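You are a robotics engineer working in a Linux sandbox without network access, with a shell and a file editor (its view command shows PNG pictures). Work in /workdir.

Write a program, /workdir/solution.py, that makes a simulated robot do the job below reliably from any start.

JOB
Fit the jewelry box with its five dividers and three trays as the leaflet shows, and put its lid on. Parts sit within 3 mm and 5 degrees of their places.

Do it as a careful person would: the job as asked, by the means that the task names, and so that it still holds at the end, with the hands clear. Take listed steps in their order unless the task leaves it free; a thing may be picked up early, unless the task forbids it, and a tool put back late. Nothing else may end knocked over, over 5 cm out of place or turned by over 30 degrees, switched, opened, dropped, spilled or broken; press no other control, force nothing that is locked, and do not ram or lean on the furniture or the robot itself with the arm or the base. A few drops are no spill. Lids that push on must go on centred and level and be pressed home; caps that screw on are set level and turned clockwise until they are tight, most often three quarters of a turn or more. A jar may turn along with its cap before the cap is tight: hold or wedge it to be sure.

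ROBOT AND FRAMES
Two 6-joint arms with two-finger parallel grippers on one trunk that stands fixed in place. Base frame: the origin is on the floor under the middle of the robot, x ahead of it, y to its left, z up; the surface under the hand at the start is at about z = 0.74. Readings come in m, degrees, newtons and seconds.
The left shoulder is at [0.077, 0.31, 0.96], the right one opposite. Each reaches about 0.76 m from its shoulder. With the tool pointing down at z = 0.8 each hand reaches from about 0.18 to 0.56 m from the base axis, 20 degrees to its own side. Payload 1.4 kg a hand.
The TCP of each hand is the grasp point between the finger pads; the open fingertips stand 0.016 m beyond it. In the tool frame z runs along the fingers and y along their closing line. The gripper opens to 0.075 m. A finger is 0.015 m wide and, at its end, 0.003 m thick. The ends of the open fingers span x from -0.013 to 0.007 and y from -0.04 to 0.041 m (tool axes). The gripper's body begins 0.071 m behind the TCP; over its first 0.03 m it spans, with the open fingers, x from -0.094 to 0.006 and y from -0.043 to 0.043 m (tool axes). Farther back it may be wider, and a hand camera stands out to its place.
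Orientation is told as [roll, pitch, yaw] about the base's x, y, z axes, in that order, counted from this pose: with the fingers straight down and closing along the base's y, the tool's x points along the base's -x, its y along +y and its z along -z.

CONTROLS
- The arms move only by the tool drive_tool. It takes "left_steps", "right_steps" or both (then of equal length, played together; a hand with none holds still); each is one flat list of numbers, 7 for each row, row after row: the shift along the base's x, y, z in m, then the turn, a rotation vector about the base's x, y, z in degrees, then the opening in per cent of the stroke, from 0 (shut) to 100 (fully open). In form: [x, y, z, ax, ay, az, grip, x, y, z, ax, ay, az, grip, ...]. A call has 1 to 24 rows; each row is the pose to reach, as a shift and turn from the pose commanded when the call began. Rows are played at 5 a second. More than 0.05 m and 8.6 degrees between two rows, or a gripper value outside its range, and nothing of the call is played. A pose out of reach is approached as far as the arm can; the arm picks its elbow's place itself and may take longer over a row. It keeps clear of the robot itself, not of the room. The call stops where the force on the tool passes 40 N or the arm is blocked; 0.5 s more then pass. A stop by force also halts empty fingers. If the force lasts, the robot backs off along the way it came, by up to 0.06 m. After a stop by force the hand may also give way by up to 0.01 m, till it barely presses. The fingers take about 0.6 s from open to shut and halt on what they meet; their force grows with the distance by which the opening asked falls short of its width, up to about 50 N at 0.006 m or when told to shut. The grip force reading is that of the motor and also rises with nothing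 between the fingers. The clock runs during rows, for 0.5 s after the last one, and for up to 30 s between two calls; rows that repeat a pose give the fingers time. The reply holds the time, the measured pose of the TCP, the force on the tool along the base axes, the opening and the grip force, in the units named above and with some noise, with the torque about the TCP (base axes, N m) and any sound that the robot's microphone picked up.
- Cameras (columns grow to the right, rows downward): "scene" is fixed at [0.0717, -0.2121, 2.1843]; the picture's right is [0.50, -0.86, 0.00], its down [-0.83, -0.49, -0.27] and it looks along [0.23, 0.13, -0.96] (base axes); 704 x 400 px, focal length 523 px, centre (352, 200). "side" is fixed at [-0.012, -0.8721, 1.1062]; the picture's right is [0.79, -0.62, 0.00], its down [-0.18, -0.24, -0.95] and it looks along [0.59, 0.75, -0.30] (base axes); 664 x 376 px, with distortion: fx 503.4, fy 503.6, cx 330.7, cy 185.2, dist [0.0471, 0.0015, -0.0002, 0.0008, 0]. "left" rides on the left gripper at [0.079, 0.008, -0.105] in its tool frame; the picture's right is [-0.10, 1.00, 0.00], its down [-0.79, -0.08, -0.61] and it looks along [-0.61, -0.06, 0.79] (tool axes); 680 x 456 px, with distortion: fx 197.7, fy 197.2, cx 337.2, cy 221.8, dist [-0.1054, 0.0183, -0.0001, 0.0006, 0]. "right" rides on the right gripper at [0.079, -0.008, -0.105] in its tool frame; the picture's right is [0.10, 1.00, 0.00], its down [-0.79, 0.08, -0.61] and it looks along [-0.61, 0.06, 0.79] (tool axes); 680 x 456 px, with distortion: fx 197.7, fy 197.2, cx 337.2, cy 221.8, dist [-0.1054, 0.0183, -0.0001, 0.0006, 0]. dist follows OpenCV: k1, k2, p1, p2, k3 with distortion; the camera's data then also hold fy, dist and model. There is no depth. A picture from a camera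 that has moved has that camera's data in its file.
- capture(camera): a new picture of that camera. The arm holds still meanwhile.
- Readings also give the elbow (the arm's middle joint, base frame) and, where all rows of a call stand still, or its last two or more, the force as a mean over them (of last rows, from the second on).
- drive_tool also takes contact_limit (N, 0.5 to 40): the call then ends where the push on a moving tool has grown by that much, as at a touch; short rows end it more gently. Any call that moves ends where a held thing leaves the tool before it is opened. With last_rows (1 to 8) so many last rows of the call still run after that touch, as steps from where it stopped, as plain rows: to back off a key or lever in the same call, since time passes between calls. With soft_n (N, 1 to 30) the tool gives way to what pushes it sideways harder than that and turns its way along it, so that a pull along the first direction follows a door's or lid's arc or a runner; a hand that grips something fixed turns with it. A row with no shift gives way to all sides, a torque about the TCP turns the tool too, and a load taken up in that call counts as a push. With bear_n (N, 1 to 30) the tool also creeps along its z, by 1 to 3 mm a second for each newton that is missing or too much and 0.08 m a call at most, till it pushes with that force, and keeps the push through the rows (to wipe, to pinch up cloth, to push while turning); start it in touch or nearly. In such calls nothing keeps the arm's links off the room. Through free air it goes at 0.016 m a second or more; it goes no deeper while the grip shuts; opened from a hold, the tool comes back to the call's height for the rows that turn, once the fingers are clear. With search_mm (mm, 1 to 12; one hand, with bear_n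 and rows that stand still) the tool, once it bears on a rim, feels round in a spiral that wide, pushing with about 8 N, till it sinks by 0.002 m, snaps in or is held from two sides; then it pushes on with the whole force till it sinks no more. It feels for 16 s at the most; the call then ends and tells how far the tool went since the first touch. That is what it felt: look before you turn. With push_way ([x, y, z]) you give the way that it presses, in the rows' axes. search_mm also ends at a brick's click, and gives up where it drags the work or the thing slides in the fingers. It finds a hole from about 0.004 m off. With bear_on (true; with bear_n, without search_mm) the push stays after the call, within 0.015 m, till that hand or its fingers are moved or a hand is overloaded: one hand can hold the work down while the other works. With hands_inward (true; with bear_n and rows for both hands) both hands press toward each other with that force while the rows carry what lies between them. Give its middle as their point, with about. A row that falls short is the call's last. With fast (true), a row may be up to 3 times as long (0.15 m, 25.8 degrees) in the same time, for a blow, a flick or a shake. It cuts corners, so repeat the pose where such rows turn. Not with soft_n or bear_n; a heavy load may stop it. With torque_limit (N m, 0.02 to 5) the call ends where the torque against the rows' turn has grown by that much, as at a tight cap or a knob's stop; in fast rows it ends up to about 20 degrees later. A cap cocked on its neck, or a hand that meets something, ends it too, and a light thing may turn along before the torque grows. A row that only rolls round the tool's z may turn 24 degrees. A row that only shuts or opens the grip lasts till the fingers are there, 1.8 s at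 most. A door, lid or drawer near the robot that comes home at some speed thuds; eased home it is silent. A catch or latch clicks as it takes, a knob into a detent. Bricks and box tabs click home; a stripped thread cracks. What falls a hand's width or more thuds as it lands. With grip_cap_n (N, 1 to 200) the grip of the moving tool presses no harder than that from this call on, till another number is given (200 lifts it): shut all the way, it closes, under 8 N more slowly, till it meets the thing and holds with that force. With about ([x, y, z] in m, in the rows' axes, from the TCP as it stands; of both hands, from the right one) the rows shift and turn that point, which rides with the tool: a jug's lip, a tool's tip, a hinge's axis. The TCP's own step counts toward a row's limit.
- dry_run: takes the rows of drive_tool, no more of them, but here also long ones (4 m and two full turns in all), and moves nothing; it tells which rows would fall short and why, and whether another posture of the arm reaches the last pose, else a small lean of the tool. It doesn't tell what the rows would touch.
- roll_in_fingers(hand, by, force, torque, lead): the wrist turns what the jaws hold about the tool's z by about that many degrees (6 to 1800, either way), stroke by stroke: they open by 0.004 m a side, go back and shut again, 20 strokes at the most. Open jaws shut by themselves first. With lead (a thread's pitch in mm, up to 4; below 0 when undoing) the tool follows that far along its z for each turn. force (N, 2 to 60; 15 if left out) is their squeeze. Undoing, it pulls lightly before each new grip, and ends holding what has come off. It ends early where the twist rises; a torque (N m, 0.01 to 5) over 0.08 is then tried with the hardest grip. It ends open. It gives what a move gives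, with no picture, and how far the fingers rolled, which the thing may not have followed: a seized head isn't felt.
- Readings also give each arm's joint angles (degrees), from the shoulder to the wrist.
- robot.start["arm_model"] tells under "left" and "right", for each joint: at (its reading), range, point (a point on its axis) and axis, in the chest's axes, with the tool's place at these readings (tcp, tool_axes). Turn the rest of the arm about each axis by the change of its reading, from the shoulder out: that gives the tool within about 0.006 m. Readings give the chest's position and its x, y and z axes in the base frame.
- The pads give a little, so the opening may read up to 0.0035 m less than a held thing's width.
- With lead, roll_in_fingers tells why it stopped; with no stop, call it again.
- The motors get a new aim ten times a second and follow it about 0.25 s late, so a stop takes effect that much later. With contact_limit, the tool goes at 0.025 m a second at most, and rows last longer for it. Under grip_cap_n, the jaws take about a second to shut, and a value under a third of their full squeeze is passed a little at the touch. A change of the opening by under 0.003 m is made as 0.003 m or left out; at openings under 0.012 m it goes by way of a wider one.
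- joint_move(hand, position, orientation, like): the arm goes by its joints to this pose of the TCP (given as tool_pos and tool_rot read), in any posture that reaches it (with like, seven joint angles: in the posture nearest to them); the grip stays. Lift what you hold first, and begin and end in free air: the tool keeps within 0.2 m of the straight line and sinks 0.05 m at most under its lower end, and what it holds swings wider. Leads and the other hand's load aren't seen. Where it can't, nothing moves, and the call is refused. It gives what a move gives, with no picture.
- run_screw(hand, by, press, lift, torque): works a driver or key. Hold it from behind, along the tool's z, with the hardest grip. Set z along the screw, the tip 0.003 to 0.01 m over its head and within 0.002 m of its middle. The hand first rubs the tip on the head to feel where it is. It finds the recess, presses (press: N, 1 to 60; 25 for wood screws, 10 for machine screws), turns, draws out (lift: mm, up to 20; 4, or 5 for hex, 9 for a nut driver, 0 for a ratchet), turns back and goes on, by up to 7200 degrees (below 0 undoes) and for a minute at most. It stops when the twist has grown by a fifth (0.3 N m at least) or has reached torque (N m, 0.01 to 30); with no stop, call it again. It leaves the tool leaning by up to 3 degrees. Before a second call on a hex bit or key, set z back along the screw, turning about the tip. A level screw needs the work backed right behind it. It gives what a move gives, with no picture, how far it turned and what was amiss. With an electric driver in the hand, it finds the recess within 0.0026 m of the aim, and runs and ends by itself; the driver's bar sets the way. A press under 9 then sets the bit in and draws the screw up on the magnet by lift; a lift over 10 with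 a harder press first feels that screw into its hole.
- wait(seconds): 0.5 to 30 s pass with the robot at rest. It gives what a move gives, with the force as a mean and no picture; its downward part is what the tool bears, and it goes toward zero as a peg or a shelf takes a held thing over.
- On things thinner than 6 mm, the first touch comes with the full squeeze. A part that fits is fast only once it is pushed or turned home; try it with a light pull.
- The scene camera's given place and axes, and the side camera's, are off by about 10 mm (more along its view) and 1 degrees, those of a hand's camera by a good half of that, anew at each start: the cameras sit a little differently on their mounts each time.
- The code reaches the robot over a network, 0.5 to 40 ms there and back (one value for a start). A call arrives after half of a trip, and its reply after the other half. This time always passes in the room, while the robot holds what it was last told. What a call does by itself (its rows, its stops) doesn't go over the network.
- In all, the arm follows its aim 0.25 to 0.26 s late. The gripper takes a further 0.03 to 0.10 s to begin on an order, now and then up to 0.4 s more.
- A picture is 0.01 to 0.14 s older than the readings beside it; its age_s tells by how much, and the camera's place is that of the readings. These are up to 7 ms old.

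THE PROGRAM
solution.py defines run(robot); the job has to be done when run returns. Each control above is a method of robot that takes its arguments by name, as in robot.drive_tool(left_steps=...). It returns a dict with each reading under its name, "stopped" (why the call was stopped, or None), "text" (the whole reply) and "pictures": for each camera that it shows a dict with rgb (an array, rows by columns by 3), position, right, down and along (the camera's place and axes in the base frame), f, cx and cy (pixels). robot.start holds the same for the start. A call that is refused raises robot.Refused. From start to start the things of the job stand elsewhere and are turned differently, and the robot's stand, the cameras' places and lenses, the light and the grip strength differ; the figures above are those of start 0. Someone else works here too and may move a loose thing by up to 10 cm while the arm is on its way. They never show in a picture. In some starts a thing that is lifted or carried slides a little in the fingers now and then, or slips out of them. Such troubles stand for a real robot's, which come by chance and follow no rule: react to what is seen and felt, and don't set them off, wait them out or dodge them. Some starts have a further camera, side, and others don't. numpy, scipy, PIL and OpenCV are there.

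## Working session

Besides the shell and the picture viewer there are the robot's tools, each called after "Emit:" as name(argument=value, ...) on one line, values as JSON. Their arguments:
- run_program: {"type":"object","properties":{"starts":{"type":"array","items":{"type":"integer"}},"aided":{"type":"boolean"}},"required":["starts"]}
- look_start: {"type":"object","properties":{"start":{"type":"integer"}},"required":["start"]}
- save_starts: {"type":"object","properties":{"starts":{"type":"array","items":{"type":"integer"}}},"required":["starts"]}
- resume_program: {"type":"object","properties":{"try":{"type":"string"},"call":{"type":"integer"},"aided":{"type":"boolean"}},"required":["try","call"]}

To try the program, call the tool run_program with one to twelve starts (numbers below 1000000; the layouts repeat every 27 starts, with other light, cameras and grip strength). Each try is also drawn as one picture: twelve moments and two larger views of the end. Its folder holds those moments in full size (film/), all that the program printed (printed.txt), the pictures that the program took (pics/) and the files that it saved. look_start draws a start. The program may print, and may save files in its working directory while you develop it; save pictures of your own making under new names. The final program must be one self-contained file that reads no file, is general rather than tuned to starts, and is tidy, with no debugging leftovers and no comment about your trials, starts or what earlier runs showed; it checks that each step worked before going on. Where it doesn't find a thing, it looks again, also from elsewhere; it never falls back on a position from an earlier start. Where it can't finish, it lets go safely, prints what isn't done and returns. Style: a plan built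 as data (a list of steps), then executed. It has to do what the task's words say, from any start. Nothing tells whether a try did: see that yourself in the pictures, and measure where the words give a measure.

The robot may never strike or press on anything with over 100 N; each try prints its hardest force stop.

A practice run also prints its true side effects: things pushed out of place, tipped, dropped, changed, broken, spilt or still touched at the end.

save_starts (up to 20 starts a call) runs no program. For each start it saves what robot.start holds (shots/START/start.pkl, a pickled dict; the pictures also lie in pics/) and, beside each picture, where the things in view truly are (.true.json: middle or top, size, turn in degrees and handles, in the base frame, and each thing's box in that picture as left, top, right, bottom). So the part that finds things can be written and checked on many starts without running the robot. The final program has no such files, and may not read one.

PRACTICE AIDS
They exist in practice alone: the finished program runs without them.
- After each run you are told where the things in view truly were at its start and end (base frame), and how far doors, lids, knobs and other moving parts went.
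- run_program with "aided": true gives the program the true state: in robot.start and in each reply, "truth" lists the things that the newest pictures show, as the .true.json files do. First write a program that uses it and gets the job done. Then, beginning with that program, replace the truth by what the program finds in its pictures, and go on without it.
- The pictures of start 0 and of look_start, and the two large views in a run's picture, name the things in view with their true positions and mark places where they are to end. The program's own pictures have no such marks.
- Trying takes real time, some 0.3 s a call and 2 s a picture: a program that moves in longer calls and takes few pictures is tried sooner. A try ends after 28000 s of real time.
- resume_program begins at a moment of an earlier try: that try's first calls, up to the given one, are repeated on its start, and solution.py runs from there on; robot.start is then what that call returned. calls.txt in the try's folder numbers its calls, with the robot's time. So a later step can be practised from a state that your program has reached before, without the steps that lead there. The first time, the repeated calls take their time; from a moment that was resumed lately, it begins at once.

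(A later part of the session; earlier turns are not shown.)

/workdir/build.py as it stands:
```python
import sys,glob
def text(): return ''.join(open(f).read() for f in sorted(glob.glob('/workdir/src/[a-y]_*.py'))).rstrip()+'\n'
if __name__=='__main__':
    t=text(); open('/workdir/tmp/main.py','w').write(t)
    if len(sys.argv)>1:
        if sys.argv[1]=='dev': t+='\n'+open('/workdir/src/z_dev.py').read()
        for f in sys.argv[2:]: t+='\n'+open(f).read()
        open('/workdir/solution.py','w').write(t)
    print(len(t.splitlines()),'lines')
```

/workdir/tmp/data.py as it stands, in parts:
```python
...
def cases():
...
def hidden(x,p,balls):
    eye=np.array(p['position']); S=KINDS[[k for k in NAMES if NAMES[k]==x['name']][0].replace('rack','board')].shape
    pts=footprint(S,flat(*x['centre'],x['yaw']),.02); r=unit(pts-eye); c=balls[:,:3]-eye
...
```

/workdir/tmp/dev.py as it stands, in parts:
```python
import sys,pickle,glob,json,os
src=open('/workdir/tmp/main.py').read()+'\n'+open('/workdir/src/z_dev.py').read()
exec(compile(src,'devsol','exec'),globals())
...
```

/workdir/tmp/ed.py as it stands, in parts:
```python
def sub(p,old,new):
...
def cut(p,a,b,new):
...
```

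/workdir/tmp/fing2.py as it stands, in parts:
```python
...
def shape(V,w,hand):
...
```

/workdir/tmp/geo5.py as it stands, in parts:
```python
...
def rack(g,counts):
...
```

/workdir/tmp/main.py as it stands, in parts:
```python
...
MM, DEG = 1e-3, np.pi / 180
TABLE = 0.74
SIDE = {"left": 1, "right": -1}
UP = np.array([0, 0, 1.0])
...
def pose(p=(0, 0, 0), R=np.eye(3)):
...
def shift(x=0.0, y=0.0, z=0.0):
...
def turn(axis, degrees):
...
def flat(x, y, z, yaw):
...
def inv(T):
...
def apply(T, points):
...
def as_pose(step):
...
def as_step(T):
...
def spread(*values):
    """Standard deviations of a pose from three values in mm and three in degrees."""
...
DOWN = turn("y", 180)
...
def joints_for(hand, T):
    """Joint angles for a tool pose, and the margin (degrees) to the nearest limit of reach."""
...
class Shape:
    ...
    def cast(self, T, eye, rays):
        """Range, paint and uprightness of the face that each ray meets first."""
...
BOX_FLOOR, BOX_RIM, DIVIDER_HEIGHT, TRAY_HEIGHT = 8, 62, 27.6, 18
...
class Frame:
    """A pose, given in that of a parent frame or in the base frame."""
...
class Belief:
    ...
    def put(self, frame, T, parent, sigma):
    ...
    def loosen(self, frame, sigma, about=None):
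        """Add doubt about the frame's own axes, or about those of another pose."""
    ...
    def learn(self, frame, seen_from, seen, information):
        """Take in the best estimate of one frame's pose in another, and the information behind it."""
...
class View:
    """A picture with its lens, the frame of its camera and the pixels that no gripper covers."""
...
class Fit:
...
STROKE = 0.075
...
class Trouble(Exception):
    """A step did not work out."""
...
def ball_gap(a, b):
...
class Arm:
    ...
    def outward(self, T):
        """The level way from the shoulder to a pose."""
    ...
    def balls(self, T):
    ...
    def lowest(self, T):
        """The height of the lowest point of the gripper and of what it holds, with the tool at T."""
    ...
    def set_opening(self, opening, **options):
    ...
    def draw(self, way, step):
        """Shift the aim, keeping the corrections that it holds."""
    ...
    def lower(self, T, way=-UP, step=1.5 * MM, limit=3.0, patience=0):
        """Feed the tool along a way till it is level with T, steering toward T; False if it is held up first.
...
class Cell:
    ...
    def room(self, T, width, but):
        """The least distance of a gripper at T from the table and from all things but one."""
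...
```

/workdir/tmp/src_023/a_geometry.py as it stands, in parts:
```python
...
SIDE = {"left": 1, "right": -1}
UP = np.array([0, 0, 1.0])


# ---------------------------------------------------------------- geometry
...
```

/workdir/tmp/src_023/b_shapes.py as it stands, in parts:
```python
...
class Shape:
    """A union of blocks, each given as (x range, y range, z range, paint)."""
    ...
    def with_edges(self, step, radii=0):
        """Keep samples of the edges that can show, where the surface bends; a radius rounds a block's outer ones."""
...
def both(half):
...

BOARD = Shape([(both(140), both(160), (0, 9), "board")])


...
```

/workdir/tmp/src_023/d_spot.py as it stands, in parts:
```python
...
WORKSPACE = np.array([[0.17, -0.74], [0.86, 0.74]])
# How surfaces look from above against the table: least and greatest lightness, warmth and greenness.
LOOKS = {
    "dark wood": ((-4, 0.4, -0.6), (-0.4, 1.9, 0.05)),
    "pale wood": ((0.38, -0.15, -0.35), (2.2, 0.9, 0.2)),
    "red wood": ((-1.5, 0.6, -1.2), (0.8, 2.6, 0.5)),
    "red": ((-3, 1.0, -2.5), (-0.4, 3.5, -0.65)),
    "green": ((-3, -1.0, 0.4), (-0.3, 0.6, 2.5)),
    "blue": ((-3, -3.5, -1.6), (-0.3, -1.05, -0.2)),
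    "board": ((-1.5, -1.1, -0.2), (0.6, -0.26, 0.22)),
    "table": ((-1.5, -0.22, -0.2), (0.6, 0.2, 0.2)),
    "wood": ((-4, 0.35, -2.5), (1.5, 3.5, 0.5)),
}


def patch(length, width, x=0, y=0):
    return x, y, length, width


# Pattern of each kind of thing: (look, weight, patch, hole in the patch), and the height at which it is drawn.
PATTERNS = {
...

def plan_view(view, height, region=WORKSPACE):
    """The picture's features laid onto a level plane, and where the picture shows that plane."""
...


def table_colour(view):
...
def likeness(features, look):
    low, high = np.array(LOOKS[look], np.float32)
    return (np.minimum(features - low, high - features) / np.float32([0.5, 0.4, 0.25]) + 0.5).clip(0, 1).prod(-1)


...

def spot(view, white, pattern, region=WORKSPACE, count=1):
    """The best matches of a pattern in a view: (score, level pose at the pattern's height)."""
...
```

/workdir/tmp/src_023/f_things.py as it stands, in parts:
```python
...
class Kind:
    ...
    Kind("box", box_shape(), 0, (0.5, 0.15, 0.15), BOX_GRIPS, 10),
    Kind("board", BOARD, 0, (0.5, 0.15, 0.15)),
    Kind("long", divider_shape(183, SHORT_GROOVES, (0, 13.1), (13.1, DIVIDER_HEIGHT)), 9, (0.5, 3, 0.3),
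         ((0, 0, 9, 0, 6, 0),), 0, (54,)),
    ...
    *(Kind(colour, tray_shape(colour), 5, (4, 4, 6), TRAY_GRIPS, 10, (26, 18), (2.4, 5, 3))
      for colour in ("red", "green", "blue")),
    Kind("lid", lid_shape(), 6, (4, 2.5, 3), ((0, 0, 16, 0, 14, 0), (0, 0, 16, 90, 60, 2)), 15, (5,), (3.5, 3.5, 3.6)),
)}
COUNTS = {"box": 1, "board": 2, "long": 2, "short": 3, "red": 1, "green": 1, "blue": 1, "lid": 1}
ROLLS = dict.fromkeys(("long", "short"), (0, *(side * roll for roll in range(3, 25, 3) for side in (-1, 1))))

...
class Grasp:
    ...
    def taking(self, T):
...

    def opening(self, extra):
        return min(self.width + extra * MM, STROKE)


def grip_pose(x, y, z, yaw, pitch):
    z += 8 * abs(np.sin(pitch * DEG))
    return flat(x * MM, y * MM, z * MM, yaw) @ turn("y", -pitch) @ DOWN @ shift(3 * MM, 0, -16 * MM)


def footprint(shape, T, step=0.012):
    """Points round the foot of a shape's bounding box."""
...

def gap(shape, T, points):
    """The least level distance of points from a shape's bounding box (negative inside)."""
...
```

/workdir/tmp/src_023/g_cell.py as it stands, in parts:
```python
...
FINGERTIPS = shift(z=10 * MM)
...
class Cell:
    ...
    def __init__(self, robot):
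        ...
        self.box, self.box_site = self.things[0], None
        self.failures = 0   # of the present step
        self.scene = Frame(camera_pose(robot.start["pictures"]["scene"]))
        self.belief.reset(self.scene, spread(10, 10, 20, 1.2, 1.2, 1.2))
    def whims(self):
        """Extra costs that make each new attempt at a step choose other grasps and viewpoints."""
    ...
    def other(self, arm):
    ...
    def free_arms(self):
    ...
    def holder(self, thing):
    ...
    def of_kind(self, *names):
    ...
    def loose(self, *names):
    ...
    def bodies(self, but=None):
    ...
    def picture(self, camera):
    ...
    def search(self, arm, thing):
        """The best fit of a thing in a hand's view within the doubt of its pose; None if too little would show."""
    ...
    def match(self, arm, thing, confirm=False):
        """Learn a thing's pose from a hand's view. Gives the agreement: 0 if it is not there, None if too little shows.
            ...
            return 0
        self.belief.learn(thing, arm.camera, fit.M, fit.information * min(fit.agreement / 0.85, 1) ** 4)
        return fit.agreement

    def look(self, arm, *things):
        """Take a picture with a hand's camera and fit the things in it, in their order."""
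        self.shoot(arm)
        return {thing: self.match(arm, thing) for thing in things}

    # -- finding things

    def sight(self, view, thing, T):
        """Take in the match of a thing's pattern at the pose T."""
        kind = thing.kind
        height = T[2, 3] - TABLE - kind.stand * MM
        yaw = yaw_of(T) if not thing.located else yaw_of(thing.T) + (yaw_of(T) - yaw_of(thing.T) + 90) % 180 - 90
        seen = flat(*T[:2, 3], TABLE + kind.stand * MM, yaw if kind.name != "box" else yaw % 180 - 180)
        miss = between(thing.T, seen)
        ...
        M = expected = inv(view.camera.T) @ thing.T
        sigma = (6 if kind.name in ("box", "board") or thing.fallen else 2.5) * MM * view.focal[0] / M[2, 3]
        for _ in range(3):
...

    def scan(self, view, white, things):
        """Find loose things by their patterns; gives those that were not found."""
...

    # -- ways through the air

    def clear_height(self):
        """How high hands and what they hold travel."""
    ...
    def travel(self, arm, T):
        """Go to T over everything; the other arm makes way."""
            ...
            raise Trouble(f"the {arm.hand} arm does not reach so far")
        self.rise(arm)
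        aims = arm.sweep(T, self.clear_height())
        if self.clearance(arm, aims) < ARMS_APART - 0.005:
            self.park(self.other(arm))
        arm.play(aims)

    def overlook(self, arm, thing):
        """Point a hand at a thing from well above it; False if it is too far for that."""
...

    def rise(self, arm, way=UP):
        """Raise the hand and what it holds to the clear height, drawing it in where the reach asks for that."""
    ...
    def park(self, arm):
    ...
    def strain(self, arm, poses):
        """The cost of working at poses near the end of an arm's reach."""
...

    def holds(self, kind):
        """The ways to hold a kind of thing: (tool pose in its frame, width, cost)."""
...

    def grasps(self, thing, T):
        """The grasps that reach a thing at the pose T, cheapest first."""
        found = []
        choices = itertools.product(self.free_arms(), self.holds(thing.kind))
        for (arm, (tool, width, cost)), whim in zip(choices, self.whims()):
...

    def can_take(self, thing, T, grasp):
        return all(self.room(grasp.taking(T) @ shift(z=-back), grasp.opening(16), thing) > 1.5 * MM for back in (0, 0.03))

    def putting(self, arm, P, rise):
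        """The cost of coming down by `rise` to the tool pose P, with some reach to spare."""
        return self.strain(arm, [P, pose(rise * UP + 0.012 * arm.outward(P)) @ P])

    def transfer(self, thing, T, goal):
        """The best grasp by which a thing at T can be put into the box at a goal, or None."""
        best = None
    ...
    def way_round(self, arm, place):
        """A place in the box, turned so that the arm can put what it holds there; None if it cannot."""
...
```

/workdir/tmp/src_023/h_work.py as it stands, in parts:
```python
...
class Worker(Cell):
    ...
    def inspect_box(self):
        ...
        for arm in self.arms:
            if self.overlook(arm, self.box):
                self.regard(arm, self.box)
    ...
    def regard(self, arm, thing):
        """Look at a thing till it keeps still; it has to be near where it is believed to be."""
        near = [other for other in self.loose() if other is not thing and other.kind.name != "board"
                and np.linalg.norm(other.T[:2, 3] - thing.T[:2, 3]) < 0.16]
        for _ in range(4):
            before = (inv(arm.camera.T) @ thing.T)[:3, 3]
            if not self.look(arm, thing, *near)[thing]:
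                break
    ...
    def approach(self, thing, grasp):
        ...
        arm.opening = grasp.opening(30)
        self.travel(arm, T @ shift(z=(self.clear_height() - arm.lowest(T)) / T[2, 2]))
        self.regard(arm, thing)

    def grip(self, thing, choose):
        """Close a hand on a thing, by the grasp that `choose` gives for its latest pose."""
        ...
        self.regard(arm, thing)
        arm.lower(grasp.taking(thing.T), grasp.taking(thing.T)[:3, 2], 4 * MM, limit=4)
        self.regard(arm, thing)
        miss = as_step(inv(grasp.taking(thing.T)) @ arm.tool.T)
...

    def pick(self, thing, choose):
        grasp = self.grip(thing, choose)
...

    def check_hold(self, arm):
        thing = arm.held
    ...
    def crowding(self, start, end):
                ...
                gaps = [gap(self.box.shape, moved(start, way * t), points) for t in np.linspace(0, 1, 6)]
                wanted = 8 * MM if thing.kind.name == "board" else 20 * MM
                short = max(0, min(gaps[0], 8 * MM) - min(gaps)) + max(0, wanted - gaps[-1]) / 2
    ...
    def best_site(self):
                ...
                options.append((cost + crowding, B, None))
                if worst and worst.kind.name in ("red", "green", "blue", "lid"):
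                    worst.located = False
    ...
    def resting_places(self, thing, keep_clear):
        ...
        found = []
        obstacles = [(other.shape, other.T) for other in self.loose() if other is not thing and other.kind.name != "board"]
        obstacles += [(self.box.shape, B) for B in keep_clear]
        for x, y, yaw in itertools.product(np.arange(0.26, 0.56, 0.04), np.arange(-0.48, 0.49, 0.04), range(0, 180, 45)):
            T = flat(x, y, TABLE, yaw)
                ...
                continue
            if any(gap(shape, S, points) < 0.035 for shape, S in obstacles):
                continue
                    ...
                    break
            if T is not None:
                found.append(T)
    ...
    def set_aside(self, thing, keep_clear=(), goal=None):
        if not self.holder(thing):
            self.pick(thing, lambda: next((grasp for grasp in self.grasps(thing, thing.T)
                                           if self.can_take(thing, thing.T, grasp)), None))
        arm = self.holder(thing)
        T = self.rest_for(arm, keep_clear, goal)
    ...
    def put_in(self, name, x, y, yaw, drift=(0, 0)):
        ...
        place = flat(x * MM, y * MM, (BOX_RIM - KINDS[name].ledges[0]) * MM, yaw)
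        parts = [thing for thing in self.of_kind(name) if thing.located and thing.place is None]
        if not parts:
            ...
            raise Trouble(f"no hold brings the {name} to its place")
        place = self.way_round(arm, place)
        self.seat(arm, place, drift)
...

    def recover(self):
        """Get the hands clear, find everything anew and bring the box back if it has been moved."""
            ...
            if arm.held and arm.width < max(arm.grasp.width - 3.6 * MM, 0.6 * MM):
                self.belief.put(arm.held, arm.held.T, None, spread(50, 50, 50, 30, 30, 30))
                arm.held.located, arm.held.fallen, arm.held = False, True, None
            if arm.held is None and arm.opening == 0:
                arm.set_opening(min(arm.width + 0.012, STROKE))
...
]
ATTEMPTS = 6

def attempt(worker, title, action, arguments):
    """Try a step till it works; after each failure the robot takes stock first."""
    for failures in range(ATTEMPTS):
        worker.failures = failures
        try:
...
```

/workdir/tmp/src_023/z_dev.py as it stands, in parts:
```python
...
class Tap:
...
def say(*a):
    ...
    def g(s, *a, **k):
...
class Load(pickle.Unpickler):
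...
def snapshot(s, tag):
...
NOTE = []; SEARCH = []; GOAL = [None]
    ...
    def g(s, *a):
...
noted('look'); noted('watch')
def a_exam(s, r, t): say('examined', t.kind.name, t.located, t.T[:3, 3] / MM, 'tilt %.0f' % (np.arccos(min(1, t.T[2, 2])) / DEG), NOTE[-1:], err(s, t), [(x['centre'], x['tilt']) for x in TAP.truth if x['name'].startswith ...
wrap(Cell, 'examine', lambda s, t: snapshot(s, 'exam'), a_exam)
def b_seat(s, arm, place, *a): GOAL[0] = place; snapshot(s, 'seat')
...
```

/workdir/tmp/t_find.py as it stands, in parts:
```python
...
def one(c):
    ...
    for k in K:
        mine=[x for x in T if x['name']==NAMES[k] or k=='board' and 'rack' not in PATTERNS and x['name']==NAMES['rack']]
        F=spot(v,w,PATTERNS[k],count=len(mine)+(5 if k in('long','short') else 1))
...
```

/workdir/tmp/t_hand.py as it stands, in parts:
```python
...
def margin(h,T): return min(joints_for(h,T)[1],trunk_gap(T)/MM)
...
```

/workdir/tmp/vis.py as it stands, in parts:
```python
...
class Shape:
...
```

```bash
cd /workdir
python - <<'EOF'
exec(open('/workdir/tmp/ed.py').read())
sub('b_shapes.py','''BOARD = Shape([(both(140), both(160), (0, 9), "board")])
''','''BOARD = both(140), both(160), (0, 9), "board"
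RACK_SLOTS = {"short": (-120, -72, -24), "long": (24, 72)}


def rack_shape():
    posts = [((x - 5.7, x + 5.7), (y + 4.3 * s, y + 11.6 * s), (9, 18.5), "maple")
             for x in both(34.5) for slots in RACK_SLOTS.values() for y in slots for s in (-1, 1)]
    return Shape([BOARD] + posts).with_edges(5, 0.4)
''')
cut('d_spot.py','LOOKS = {','def patch(','''LOOKS = {
    "dark wood": ((-4, 0.4, -0.6), (-0.4, 1.9, 0.05)),
    "pale wood": ((0.38, -0.15, -0.35), (2.2, 0.9, 0.2)),
    "lath": ((-0.4, -0.45, -0.35), (2.2, 0.9, 0.2)),    # also has to be narrow, and lighter than what lies beside it
    "red wood": ((-1.5, 0.6, -1.2), (0.8, 2.6, 0.5)),
    "red": ((-3, 1.0, -2.5), (-0.4, 3.5, -0.65)),
    "green": ((-3, -1.0, 0.4), (-0.3, 0.6, 2.5)),
    "blue": ((-3, -3.5, -1.6), (-0.3, -1.05, -0.2)),
    "board": ((-1.5, -1.1, -0.2), (0.6, -0.26, 0.22)),
    "table": ((-1.5, -0.22, -0.2), (0.6, 0.2, 0.2)),
    "wood": ((-4, 0.35, -2.5), (1.5, 3.5, 0.5)),
}


''')
cut('d_spot.py','# Pattern of each','def plan_view','''BOARD_RIM = [("board", 1, patch(280, 320), patch(230, 270)), ("table", -1, patch(280, 320), patch(230, 270)),
             ("board", -1, patch(320, 360), patch(282, 322))]

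# For each kind of thing the height at which its pattern is drawn, and its parts: (look, weight, patch, hole in it).
PATTERNS = {
    "box": (0.035, [("dark wood", 0.5, patch(204, 144), patch(180, 120)), ("wood", 0.5, patch(180, 120), None),
                    ("dark wood", -0.9, patch(250, 190), patch(208, 148))]),
    "lid": (0.020, [("pale wood", 0.7, patch(196, 136), patch(80, 40)), ("dark wood", 0.3, patch(50, 12), None),
                    ("pale wood", -0.7, patch(230, 170), patch(208, 148)), ("pale wood", -0.3, patch(50, 12), None)]),
    "board": (0.009, BOARD_RIM),
    "rack": (0.009, BOARD_RIM + [("lath", 0.5, patch(12, 170, x), None) for x in both(34.5)]),
    **{colour: (0.014, [(colour, 0.4, patch(44, 44, 0, 28), None), (colour, 0.4, patch(44, 44, 0, -28), None),
                        ("red wood", 0.2, patch(60, 118), patch(50, 108)),
                        (colour, -0.8, patch(84, 142), patch(62, 120))])
       for colour in TRAYS},
    **{kind: (0.034, [("lath", 0.35, patch(length, 6), None), ("pale wood", 0.15, patch(length, 6), None),
                      ("lath", 0.5, patch(length - 4, 6), patch(0.7 * length, 8)),
                      ("lath", -0.7, patch(length, 48), patch(length, 32)),
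                      ("lath", -0.6, patch(length + 56, 8), patch(length + 8, 8)),
                      ("pale wood", -0.7, patch(length, 110), patch(length, 32))])
       for kind, length in (("long", 182), ("short", 122))},
}
ENOUGH = {"board": 0.2, "rack": 0.3, "lid": 0.48}


''')
sub('d_spot.py','''    return (np.minimum(features - low, high - features) / np.float32([0.5, 0.4, 0.25]) + 0.5).clip(0, 1).prod(-1)
''','''    alike = (np.minimum(features - low, high - features) / np.float32([0.5, 0.4, 0.25]) + 0.5).clip(0, 1).prod(-1)
    if look == "lath":
        disc = cv2.getStructuringElement(cv2.MORPH_ELLIPSE, (15, 15))
        alike *= (2 * cv2.morphologyEx(features[..., 0], cv2.MORPH_TOPHAT, disc) - 0.4).clip(0, 1)
    return alike
''')
sub('a_geometry.py','UP = np.array([0, 0, 1.0])\n','UP = np.array([0, 0, 1.0])\nDIVIDERS, TRAYS, BOARDS = ("long", "short"), ("red", "green", "blue"), ("rack", "board")\n')
sub('f_things.py','''    Kind("board", BOARD, 0, (0.5, 0.15, 0.15)),
''','''    Kind("rack", rack_shape(), 0, (0.5, 0.15, 0.15)),
    Kind("board", Shape([BOARD]), 0, (0.5, 0.15, 0.15)),
''')
sub('f_things.py','for colour in ("red", "green", "blue")),','for colour in TRAYS),')
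sub('f_things.py','"box": 1, "board": 2,','"box": 1, "rack": 1, "board": 1,')
sub('f_things.py','dict.fromkeys(("long", "short"),','dict.fromkeys(DIVIDERS,')
EOF
python build.py; sed -i "s/\.replace('rack','board')//" tmp/data.py; sed -i "s/ or k=='board' and 'rack' not in PATTERNS and x\['name'\]==NAMES\['rack'\]/ or k=='board' and x['name']==NAMES['rack']/" tmp/t_find.py; (timeout 2000 python tmp/t_find.py long,short,rack > tmp/find1.txt 2>&1; timeout 2500 python tmp/t_find.py box,red,green,blue,lid,board > tmp/find2.txt 2>&1) > /dev/null 2>&1 &
```

```text
1724 lines
```

```bash
cd /workdir; python - <<'EOF'
exec(open('/workdir/tmp/ed.py').read())
# --- things
sub('f_things.py','''    def opening(self, extra):
        return min(self.width + extra * MM, STROKE)
''','''    def opening(self, extra):
        return min(self.width + extra * MM, STROKE)

    @property
    def by_edges(self):
        """Whether a divider is held from top edge to bottom edge."""
        return abs(self.tool[2, 1]) > 0.3
''')
sub('f_things.py','''def footprint(''','''def holds(kind, T):
    """The ways to hold a kind of thing that rests at T: (tool pose in its frame, width, cost)."""
    frame, grips = np.eye(4), kind.grips
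    if kind.name in DIVIDERS and T[2, 2] < np.hypot(*T[2, 1:3]) * np.cos(25 * DEG):
        # One that has tipped over is taken across, near an end, so that the other hand can take its middle.
        frame = shift(z=DIVIDER_HEIGHT / 2 * MM) @ turn("x", np.arctan2(-T[2, 1], T[2, 2]) / DEG)
        _, width, depth = np.ptp(apply(inv(frame), kind.shape.corners), axis=0) / MM
        grips = [(side * x, 0, 2.2 - depth / 2, 0, width, 0) for x in EDGE_GRIPS[kind.name] for side in (-1, 1)]
    for (x, y, z, yaw, width, cost), flip, pitch in itertools.product(grips, (0, 180), range(0, 51, 5)):
        tool = frame @ grip_pose(x, y, z, yaw + flip, pitch)
        in_the_way = grips is not kind.grips and tool[0, 0] * x > 0
        yield tool, width * MM, cost + 4 * in_the_way + ((pitch - kind.pitch) / 15) ** 2


def footprint(''')
sub('f_things.py','ROLLS = dict','EDGE_GRIPS = {"long": (56, 70, 82), "short": (52, 45)}\nROLLS = dict')
# --- cell
sub('g_cell.py','''        self.failures = 0   # of the present step
''','''        self.rack, = self.of_kind("rack")
        self.failures, self.subject = 0, None   # of the present step, and the part that it is about
''')
sub('g_cell.py','''        self.belief.learn(thing, arm.camera, fit.M, fit.information * min(fit.agreement / 0.85, 1) ** 4)
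        return fit.agreement
''','''        self.belief.learn(thing, arm.camera, fit.M, fit.information * min(fit.agreement / 0.85, 1) ** 4)
        if thing.parent is None and thing.kind.name not in BOARDS:
            self.settle(thing)
        return fit.agreement

    def settle(self, thing):
        """Take in that a loose thing does not reach into the table or into a board."""
        points = apply(thing.T, thing.shape.points)
        floor = np.full(len(points), TABLE)
        for board in self.loose(*BOARDS):
            floor[(abs(apply(inv(board.T), points)[:, :2]) < board.shape.hi[0, :2] - 0.012).all(1)] = TABLE + BOARD[2][1] * MM
        sunk, up = (floor - points[:, 2]).max(), np.r_[thing.T[2, :3], 0, 0, 0]
        if sunk > 1.5 * MM:
            self.belief.learn(thing, Frame(), shift(z=sunk - MM) @ thing.T, np.outer(up, up) / (1.5 * MM) ** 2)
''')
sub('g_cell.py','''    # -- finding things
''','''    def neighbours(self, thing, T):
        """The other loose things that a close look at the pose T shows as well."""
        return [other for other in self.loose() if other is not thing and other.kind.name != "board"
                and np.linalg.norm(other.T[:2, 3] - T[:2, 3]) < 0.16]

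    # -- finding things
''')
sub('g_cell.py','yaw if kind.name != "box" else yaw % 180 - 180)','yaw % 180 - 180 if kind.name in ("box", "rack") else yaw)')
sub('g_cell.py','(6 if kind.name in ("box", "board") or thing.fallen else 2.5)','(6 if kind.name in ("box", *BOARDS) else 2.5)')
cut('g_cell.py','    def scan(','    # -- ways through','''    def promise(self, thing, T):
        """What speaks for a match at T besides its looks: the thing was last there or near, or belongs there."""
        away = np.linalg.norm(T[:2, 3] - thing.T[:2, 3])
        x, y = (inv(self.rack.T) @ T)[:2, 3] / MM
        racked = any(abs(x) < 20 and abs(y - slot) < 12 for slot in RACK_SLOTS.get(thing.kind.name, ()))
        return 0.2 * racked + 0.15 * (away < 0.015) + 0.1 * (away < 0.15)

    def explains(self, other, thing, T):
        """Whether a match of one thing's pattern at T is just a part of another thing."""
        names = thing.kind.name, other.kind.name
        alongside = set(names) <= set(DIVIDERS) and abs(other.T[:3, 0] @ T[:3, 0]) > 0.97
        boxed = other is self.box and not thing.fallen and thing.kind.name not in BOARDS
        return (alongside or boxed or names == ("board", "rack")) and gap(other.shape, other.T, T[None, :3, 3]) < 8 * MM

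    def matches(self, thing, found, sought=()):
        """Those of the matches of its pattern that may be a thing, likeliest first."""
        known = [other for other in self.things if other.located and other not in sought]
        rated = [(score + self.promise(thing, T), T) for score, T in found
                 if not any(self.explains(other, thing, T) for other in known)]
        enough = 0.3 if thing.fallen else ENOUGH.get(thing.kind.name, 0.55)
        return [T for score, T in sorted(rated, key=lambda pair: -pair[0]) if score > enough]

    def scan(self, view, white, things):
        """Find loose things by their patterns; gives those that were not found."""
        missing = list(things)
        for name, group in itertools.groupby(things, lambda thing: thing.kind.name):
            found = spot(view, white, PATTERNS[name])
            for thing in group:
                for T in self.matches(thing, found, missing)[:1]:
                    self.sight(view, thing, T)
                    missing.remove(thing)
        return missing

    def survey(self):
        """Find all loose things from above, and with the hands' cameras those that do not show there."""
        for arm in self.arms:
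            self.park(arm)
        view = View(self.picture("scene"), self.scene)
        white, fallen = table_colour(view), [thing for thing in self.things if thing.fallen]
        hidden = fallen + [self.box] * any(thing.kind.name == "lid" for thing in fallen)
        missing = self.scan(view, white, [thing for thing in self.things if thing.parent is None and thing not in hidden])
        for (x, y), arm in itertools.product(((0.36, 0.3), (0.36, 0.05), (0.3, 0.48)), self.free_arms()):
            if any(thing.kind.name not in BOARDS for thing in missing):
                self.travel(arm, flat(x, y * SIDE[arm.hand], 0.98, 0) @ turn("y", -10) @ DOWN)
                self.look(arm, *(thing for thing in self.loose("box", "rack", "lid") if thing not in missing))
                missing = self.scan(arm.view, arm.white, missing)
                self.park(arm)
        for thing in missing:
            thing.located = thing.located and thing.kind.name in ("box", *BOARDS)
        for thing in fallen:
            if not self.seek(thing, view, white):
                arm = self.peer(thing, thing.T)
                if arm:
                    self.seek(thing, arm.view, arm.white)

    def seek(self, thing, view, white):
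        """Examine the likeliest matches of a fallen thing in a view till it is found."""
        eye, found = view.camera.T[:3, 3], spot(view, white, PATTERNS[thing.kind.name])
        return any(self.examine(thing, T, eye) for T in self.matches(thing, found)[:3])

    def peer(self, thing, T):
        """Take a close picture of the place T where a thing is sought; gives the arm that did, or None."""
        for arm in sorted(self.free_arms(), key=lambda arm: -SIDE[arm.hand] * T[1, 3]):
            if self.overlook(arm, T):
                self.look(arm, *dict.fromkeys([self.box] + self.neighbours(thing, T)))
                return arm
        return None

    def lies(self, thing, T, eye):
        """Poses in which a thing may rest on the table or on other things, and show from an eye as its match at T."""
        rolls = range(-120, 121, 30) if thing.kind.name in DIVIDERS else range(-36, 37, 12)
        for roll, pitch in itertools.product(rolls, range(-36, 37, 12)):
            S = T @ turn("y", pitch) @ turn("x", roll) @ pose(-thing.shape.bounds.mean(0))
            sights = apply(S, thing.shape.points) - eye
            reach = [(TABLE - eye[2]) / sights[:, 2]] + [shape.cast(B, eye, sights)[0] for shape, B in self.bodies()]
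            yield pose((np.min(reach) - 1) * (T[:3, 3] - eye)) @ S

    def examine(self, thing, T, eye):
        """Find out from close by whether a match at T is a fallen thing, and how it lies."""
        fell, lies, arm = thing.T, list(self.lies(thing, T, eye)), self.peer(thing, T)
        thing.located, fits, rolls = True, [], thing.kind.name in DIVIDERS
        for S in lies if arm else ():
            self.belief.put(thing, S, None, spread(6, 6, 6, 10 if rolls else 4.5, 4.5, 4))
            fits.append(self.search(arm, thing))
        best = max(filter(None, fits), key=Fit.merit, default=None)
        if best and best.agreement > 0.62:
            S = arm.camera.T @ best.M
            roll = np.arctan2(S[2, 1], S[2, 2]) / DEG
            if rolls and abs(roll) < 20:    # it cannot rest at so small a lean
                S = S @ shift(z=0.02) @ turn("x", -roll) @ shift(z=-0.02)
            self.belief.put(thing, S, None, spread(4, 4, 4, 2, 2, 2))
            thing.fallen = not self.match(arm, thing)
        if thing.fallen:
            thing.located, thing.local = False, fell
        return thing.located

''')
cut('g_cell.py','    def overlook(','    def rise(','''    def overlook(self, arm, T):
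        """Point a hand at a place from well above it, from another side after each failure; False if it is too far."""
        out = arm.outward(T)
        bearing = np.arctan2(out[1], out[0]) / DEG + (0, 0, 35, -35)[self.failures % 4]
        for pitch in range(0, 56, 5):
            P = flat(*T[:2, 3], TABLE + 0.03, bearing) @ turn("y", -pitch) @ DOWN
            P = P @ shift(z=0.15 / P[2, 2])
            if arm.margin(P) > 3:
                self.travel(arm, P)
                return True
        return False

''')
cut('g_cell.py','    def holds(','    def grasps(','')
sub('g_cell.py','self.holds(thing.kind))','holds(thing.kind, T))')
cut('g_cell.py','    def can_take(','    def putting(','''    def can_take(self, thing, T, grasp):
        """Whether there is room for a grasp; less will do once a step has failed several times."""
        least = (1.5 - 1.5 * max(self.failures - 2, 0)) * MM
        return all(self.room(grasp.taking(T) @ shift(z=-back), grasp.opening(16), thing) > least for back in (0, 0.03))

    def any_grasp(self, thing):
        return next((grasp for grasp in self.grasps(thing, thing.T) if self.can_take(thing, thing.T, grasp)), None)

''')
sub('d_spot.py','region=WORKSPACE, count=1):','region=WORKSPACE, count=10):')
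# --- work
sub('h_work.py','self.overlook(arm, self.box)','self.overlook(arm, self.box.T)')
sub('h_work.py','''        near = [other for other in self.loose() if other is not thing and other.kind.name != "board"
                and np.linalg.norm(other.T[:2, 3] - thing.T[:2, 3]) < 0.16]
''','')
sub('h_work.py','self.look(arm, thing, *near)[thing]','self.look(arm, thing, *self.neighbours(thing, thing.T))[thing]')
sub('h_work.py','''        self.travel(arm, T @ shift(z=(self.clear_height() - arm.lowest(T)) / T[2, 2]))
''','''        back = 0.09 if self.holder(thing) else (arm.lowest(T) - self.clear_height()) / T[2, 2]
        self.travel(arm, T @ shift(z=-back))
''')
sub('h_work.py','''        arm.lower(grasp.taking(thing.T), grasp.taking(thing.T)[:3, 2], 4 * MM, limit=4)
''','''        T = grasp.taking(thing.T) @ shift(z=2 * MM * grasp.by_edges)
        arm.lower(T, T[:3, 2], 4 * MM, limit=4)
''')
cut('h_work.py','    def pick(','    def check_hold(','''    def take(self, thing, choose):
        """Grip a thing, which then rides with the hand; gives the arm."""
        grasp = self.grip(thing, choose)
        arm, tips, wanted = grasp.arm, grasp.arm.tool.T @ FINGERTIPS, grasp.tool @ FINGERTIPS
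        off = as_step(inv(tips) @ thing.T @ wanted) * [1, 0, 1, 0, 1, 0]    # the pads set the rest straight
        self.belief.put(thing, tips @ as_pose(off) @ inv(wanted), arm.tool, np.zeros(6))
        self.belief.loosen(thing, spread(1, 1, 1, 8 if grasp.by_edges else 1.5, 1, 1.5), tips)
        arm.held, arm.grasp, thing.place = thing, grasp, None
        return arm

    def pick(self, thing, choose):
        arm = self.take(thing, choose)
        back = UP if gap(self.box.shape, self.box.T, footprint(thing.shape, thing.T)) < 0 else -arm.tool.T[:3, 2]
        arm.draw(0.018 * (UP + back) / (1 + back[2]), 0.005)
        self.rise(arm, back)
        self.check_hold(arm)

    def meeting(self, giver):
        """Where a hand best holds a divider upright in the air, and the grasp by which the other takes it there."""
        thing, taker, options = giver.held, self.other(giver), []
        places = itertools.product((0.34, 0.4, 0.46), (0.1, 0.15, 0.2), range(0, 360, 15), (-20, 0, 20))
        for (x, y, yaw, roll), whim in zip(places, self.whims()):
            T = flat(x, y * SIDE[taker.hand], 0.91, yaw) @ turn("x", roll)
            P = T @ inv(thing.local)
            cost = self.strain(giver, [P, P @ shift(z=-0.07)]) + whim
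            for grasp in self.grasps(thing, T)[:8] if cost < np.inf else ():
                apart = ball_gap(giver.balls(P)[:-2], taker.balls(grasp.taking(T))[:-2])
                options.append((cost + grasp.cost + max(0.046 - apart, 0) / (2 * MM), P, grasp))
        if not options:
            raise Trouble(f"the hands cannot meet to pass the {thing.kind.name}")
        return min(options, key=lambda option: option[0])[1:]

    def hand_over(self, giver):
        """Pass a divider that is held by its edges to the other hand, which takes it upright."""
        thing, taker = giver.held, self.other(giver)
        P, grasp = self.meeting(giver)
        self.park(taker)
        self.travel(giver, P)
        self.belief.loosen(giver.error, spread(4, 4, 4, 2, 2, 2))
        self.check_hold(giver)
        try:
            self.take(thing, lambda: grasp)
        except Trouble:
            taker.draw(-0.08 * taker.tool.T[:3, 2], 0.008)
            self.park(taker)
            raise
        giver.held = None
        giver.set_opening(giver.grasp.opening(22))
        giver.draw(-0.07 * giver.tool.T[:3, 2], 0.007)
        self.park(giver)
        self.check_hold(taker)

''')
sub('h_work.py','wanted = 8 * MM if thing.kind.name == "board" else 20 * MM','wanted = 8 * MM if thing.kind.name in BOARDS else 20 * MM')
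sub('h_work.py','worst.kind.name in ("red", "green", "blue", "lid")','worst.kind.name in (*TRAYS, "lid")')
cut('h_work.py','        obstacles = [(other.shape','        for x, y, yaw in itertools.product(np.arange(0.26','''        obstacles = [(other.shape, other.T, 0.012 if other is self.rack else 0.035) for other in self.loose()
                     if other is not thing and other.kind.name != "board"]
        obstacles += [(self.box.shape, B, 0.035) for B in keep_clear]
''')
cut('h_work.py','            if any(gap(shape, S, points) < 0.035','            if T is not None:','''            if any(gap(shape, S, points) < least for shape, S, least in obstacles):
                continue
            for board in self.loose("board"):
                if gap(board.shape, board.T, points) < 0.012:
                    within = (abs(apply(inv(board.T), points)[:, :2]) < board.shape.hi[0, :2] - 0.01).all()
                    T = shift(z=board.shape.hi[0, 2]) @ T if within else None
''')
sub('h_work.py','''            self.pick(thing, lambda: next((grasp for grasp in self.grasps(thing, thing.T)
                                           if self.can_take(thing, thing.T, grasp)), None))
''','''            self.subject = thing
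            self.pick(thing, lambda: self.any_grasp(thing))
''')
cut('h_work.py','        parts = [thing for thing in self.of_kind(name) if thing.located','        place = self.way_round(arm, place)','''        thing = self.subject = min((part for part in self.of_kind(name) if part.place is None), key=lambda part: (
            not part.located, part.parent is None, np.linalg.norm(part.T[:2, 3])))
        if not thing.located:
            raise Trouble(f"no {name} was found")
        for _ in range(7):
            arm = self.holder(thing)
            if arm is None:
                self.pick(thing, lambda: self.transfer(thing, thing.T, self.box.T @ place) or self.any_grasp(thing))
            elif arm.grasp.by_edges:
                self.hand_over(arm)
            elif self.way_round(arm, place) is None:
                self.set_aside(thing, goal=self.box.T @ place)
            else:
                break
        else:
            raise Trouble(f"no hold brings the {name} to its place")
''')
sub('h_work.py','''                self.belief.put(arm.held, arm.held.T, None, spread(50, 50, 50, 30, 30, 30))
                arm.held.located, arm.held.fallen, arm.held = False, True, None
''','''                self.lose(arm.held)
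                arm.held = None
''')
sub('h_work.py','''            self.rise(arm)
        self.survey()
''','''            self.rise(arm)
        if self.failures > 1 and self.subject and not self.holder(self.subject):
            self.lose(self.subject)
        self.survey()
''')
sub('h_work.py','''    def recover(self):''','''    def lose(self, thing):
        """Forget how a part lies; it is sought as a fallen one."""
        self.belief.put(thing, thing.T, None, spread(50, 50, 50, 30, 30, 30))
        thing.located, thing.fallen = False, True

    def recover(self):''')
sub('h_work.py','''    """Try a step till it works; after each failure the robot takes stock first."""
''','''    """Try a step till it works; after each failure the robot takes stock first."""
    worker.subject = None
''')
sub('h_work.py','ATTEMPTS = 6','ATTEMPTS = 8')
sub('z_dev.py',"def a_exam(s, r, t): say('examined', t.kind.name, t.located, t.T[:3, 3] / MM, 'tilt %.0f' % (np.arccos(min(1, t.T[2, 2])) / DEG), NOTE[-1:]","def a_exam(s, r, t, T, eye): say('examined', t.kind.name, 'at', T[:2, 3] / MM, t.located, apply(t.T, t.shape.bounds.mean(0)) / MM, 'tilt %.0f' % (np.arccos(min(1, t.T[2, 2])) / DEG), NOTE[-1:]")
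sub('z_dev.py',"lambda s, t: snapshot(s, 'exam'), a_exam)","lambda s, t, *a: snapshot(s, 'exam'), a_exam)\nwrap(Worker, 'meeting', None, lambda s, r, g: say('meeting', g.hand, r[0][:3, 3] / MM, joints_for(g.hand, r[0])[0], 'taker', joints_for(r[1].arm.hand, r[1].taking(r[0] @ g.held.local))[0], 'gap %.0f' % (ball_gap(g.balls(r[0])[:-2], r[1].arm.balls(r[1].taking(r[0] @ g.held.local))[:-2]) / MM)))")
EOF
cat tmp/find1.txt
```

```text
(no output)
```

```bash
cd /workdir && cat tmp/find1.txt tmp/find2.txt; ps aux | grep t_find | head; python build.py && python build.py dev && wc -l src/*.py
```

```text
agent     9270  0.0  0.0   7696  3324 ?        S    19:30   0:00 timeout 2000 python tmp/t_find.py long,short,rack
agent     9421  0.0  0.0   4320  2696 ?        S    19:34   0:00 grep t_find
1831 lines
1960 lines
  137 src/a_geometry.py
  153 src/b_shapes.py
  281 src/c_vision.py
  106 src/d_spot.py
  160 src/e_arm.py
  101 src/f_things.py
  386 src/g_cell.py
  507 src/h_work.py
  128 src/z_dev.py
 1959 total
```

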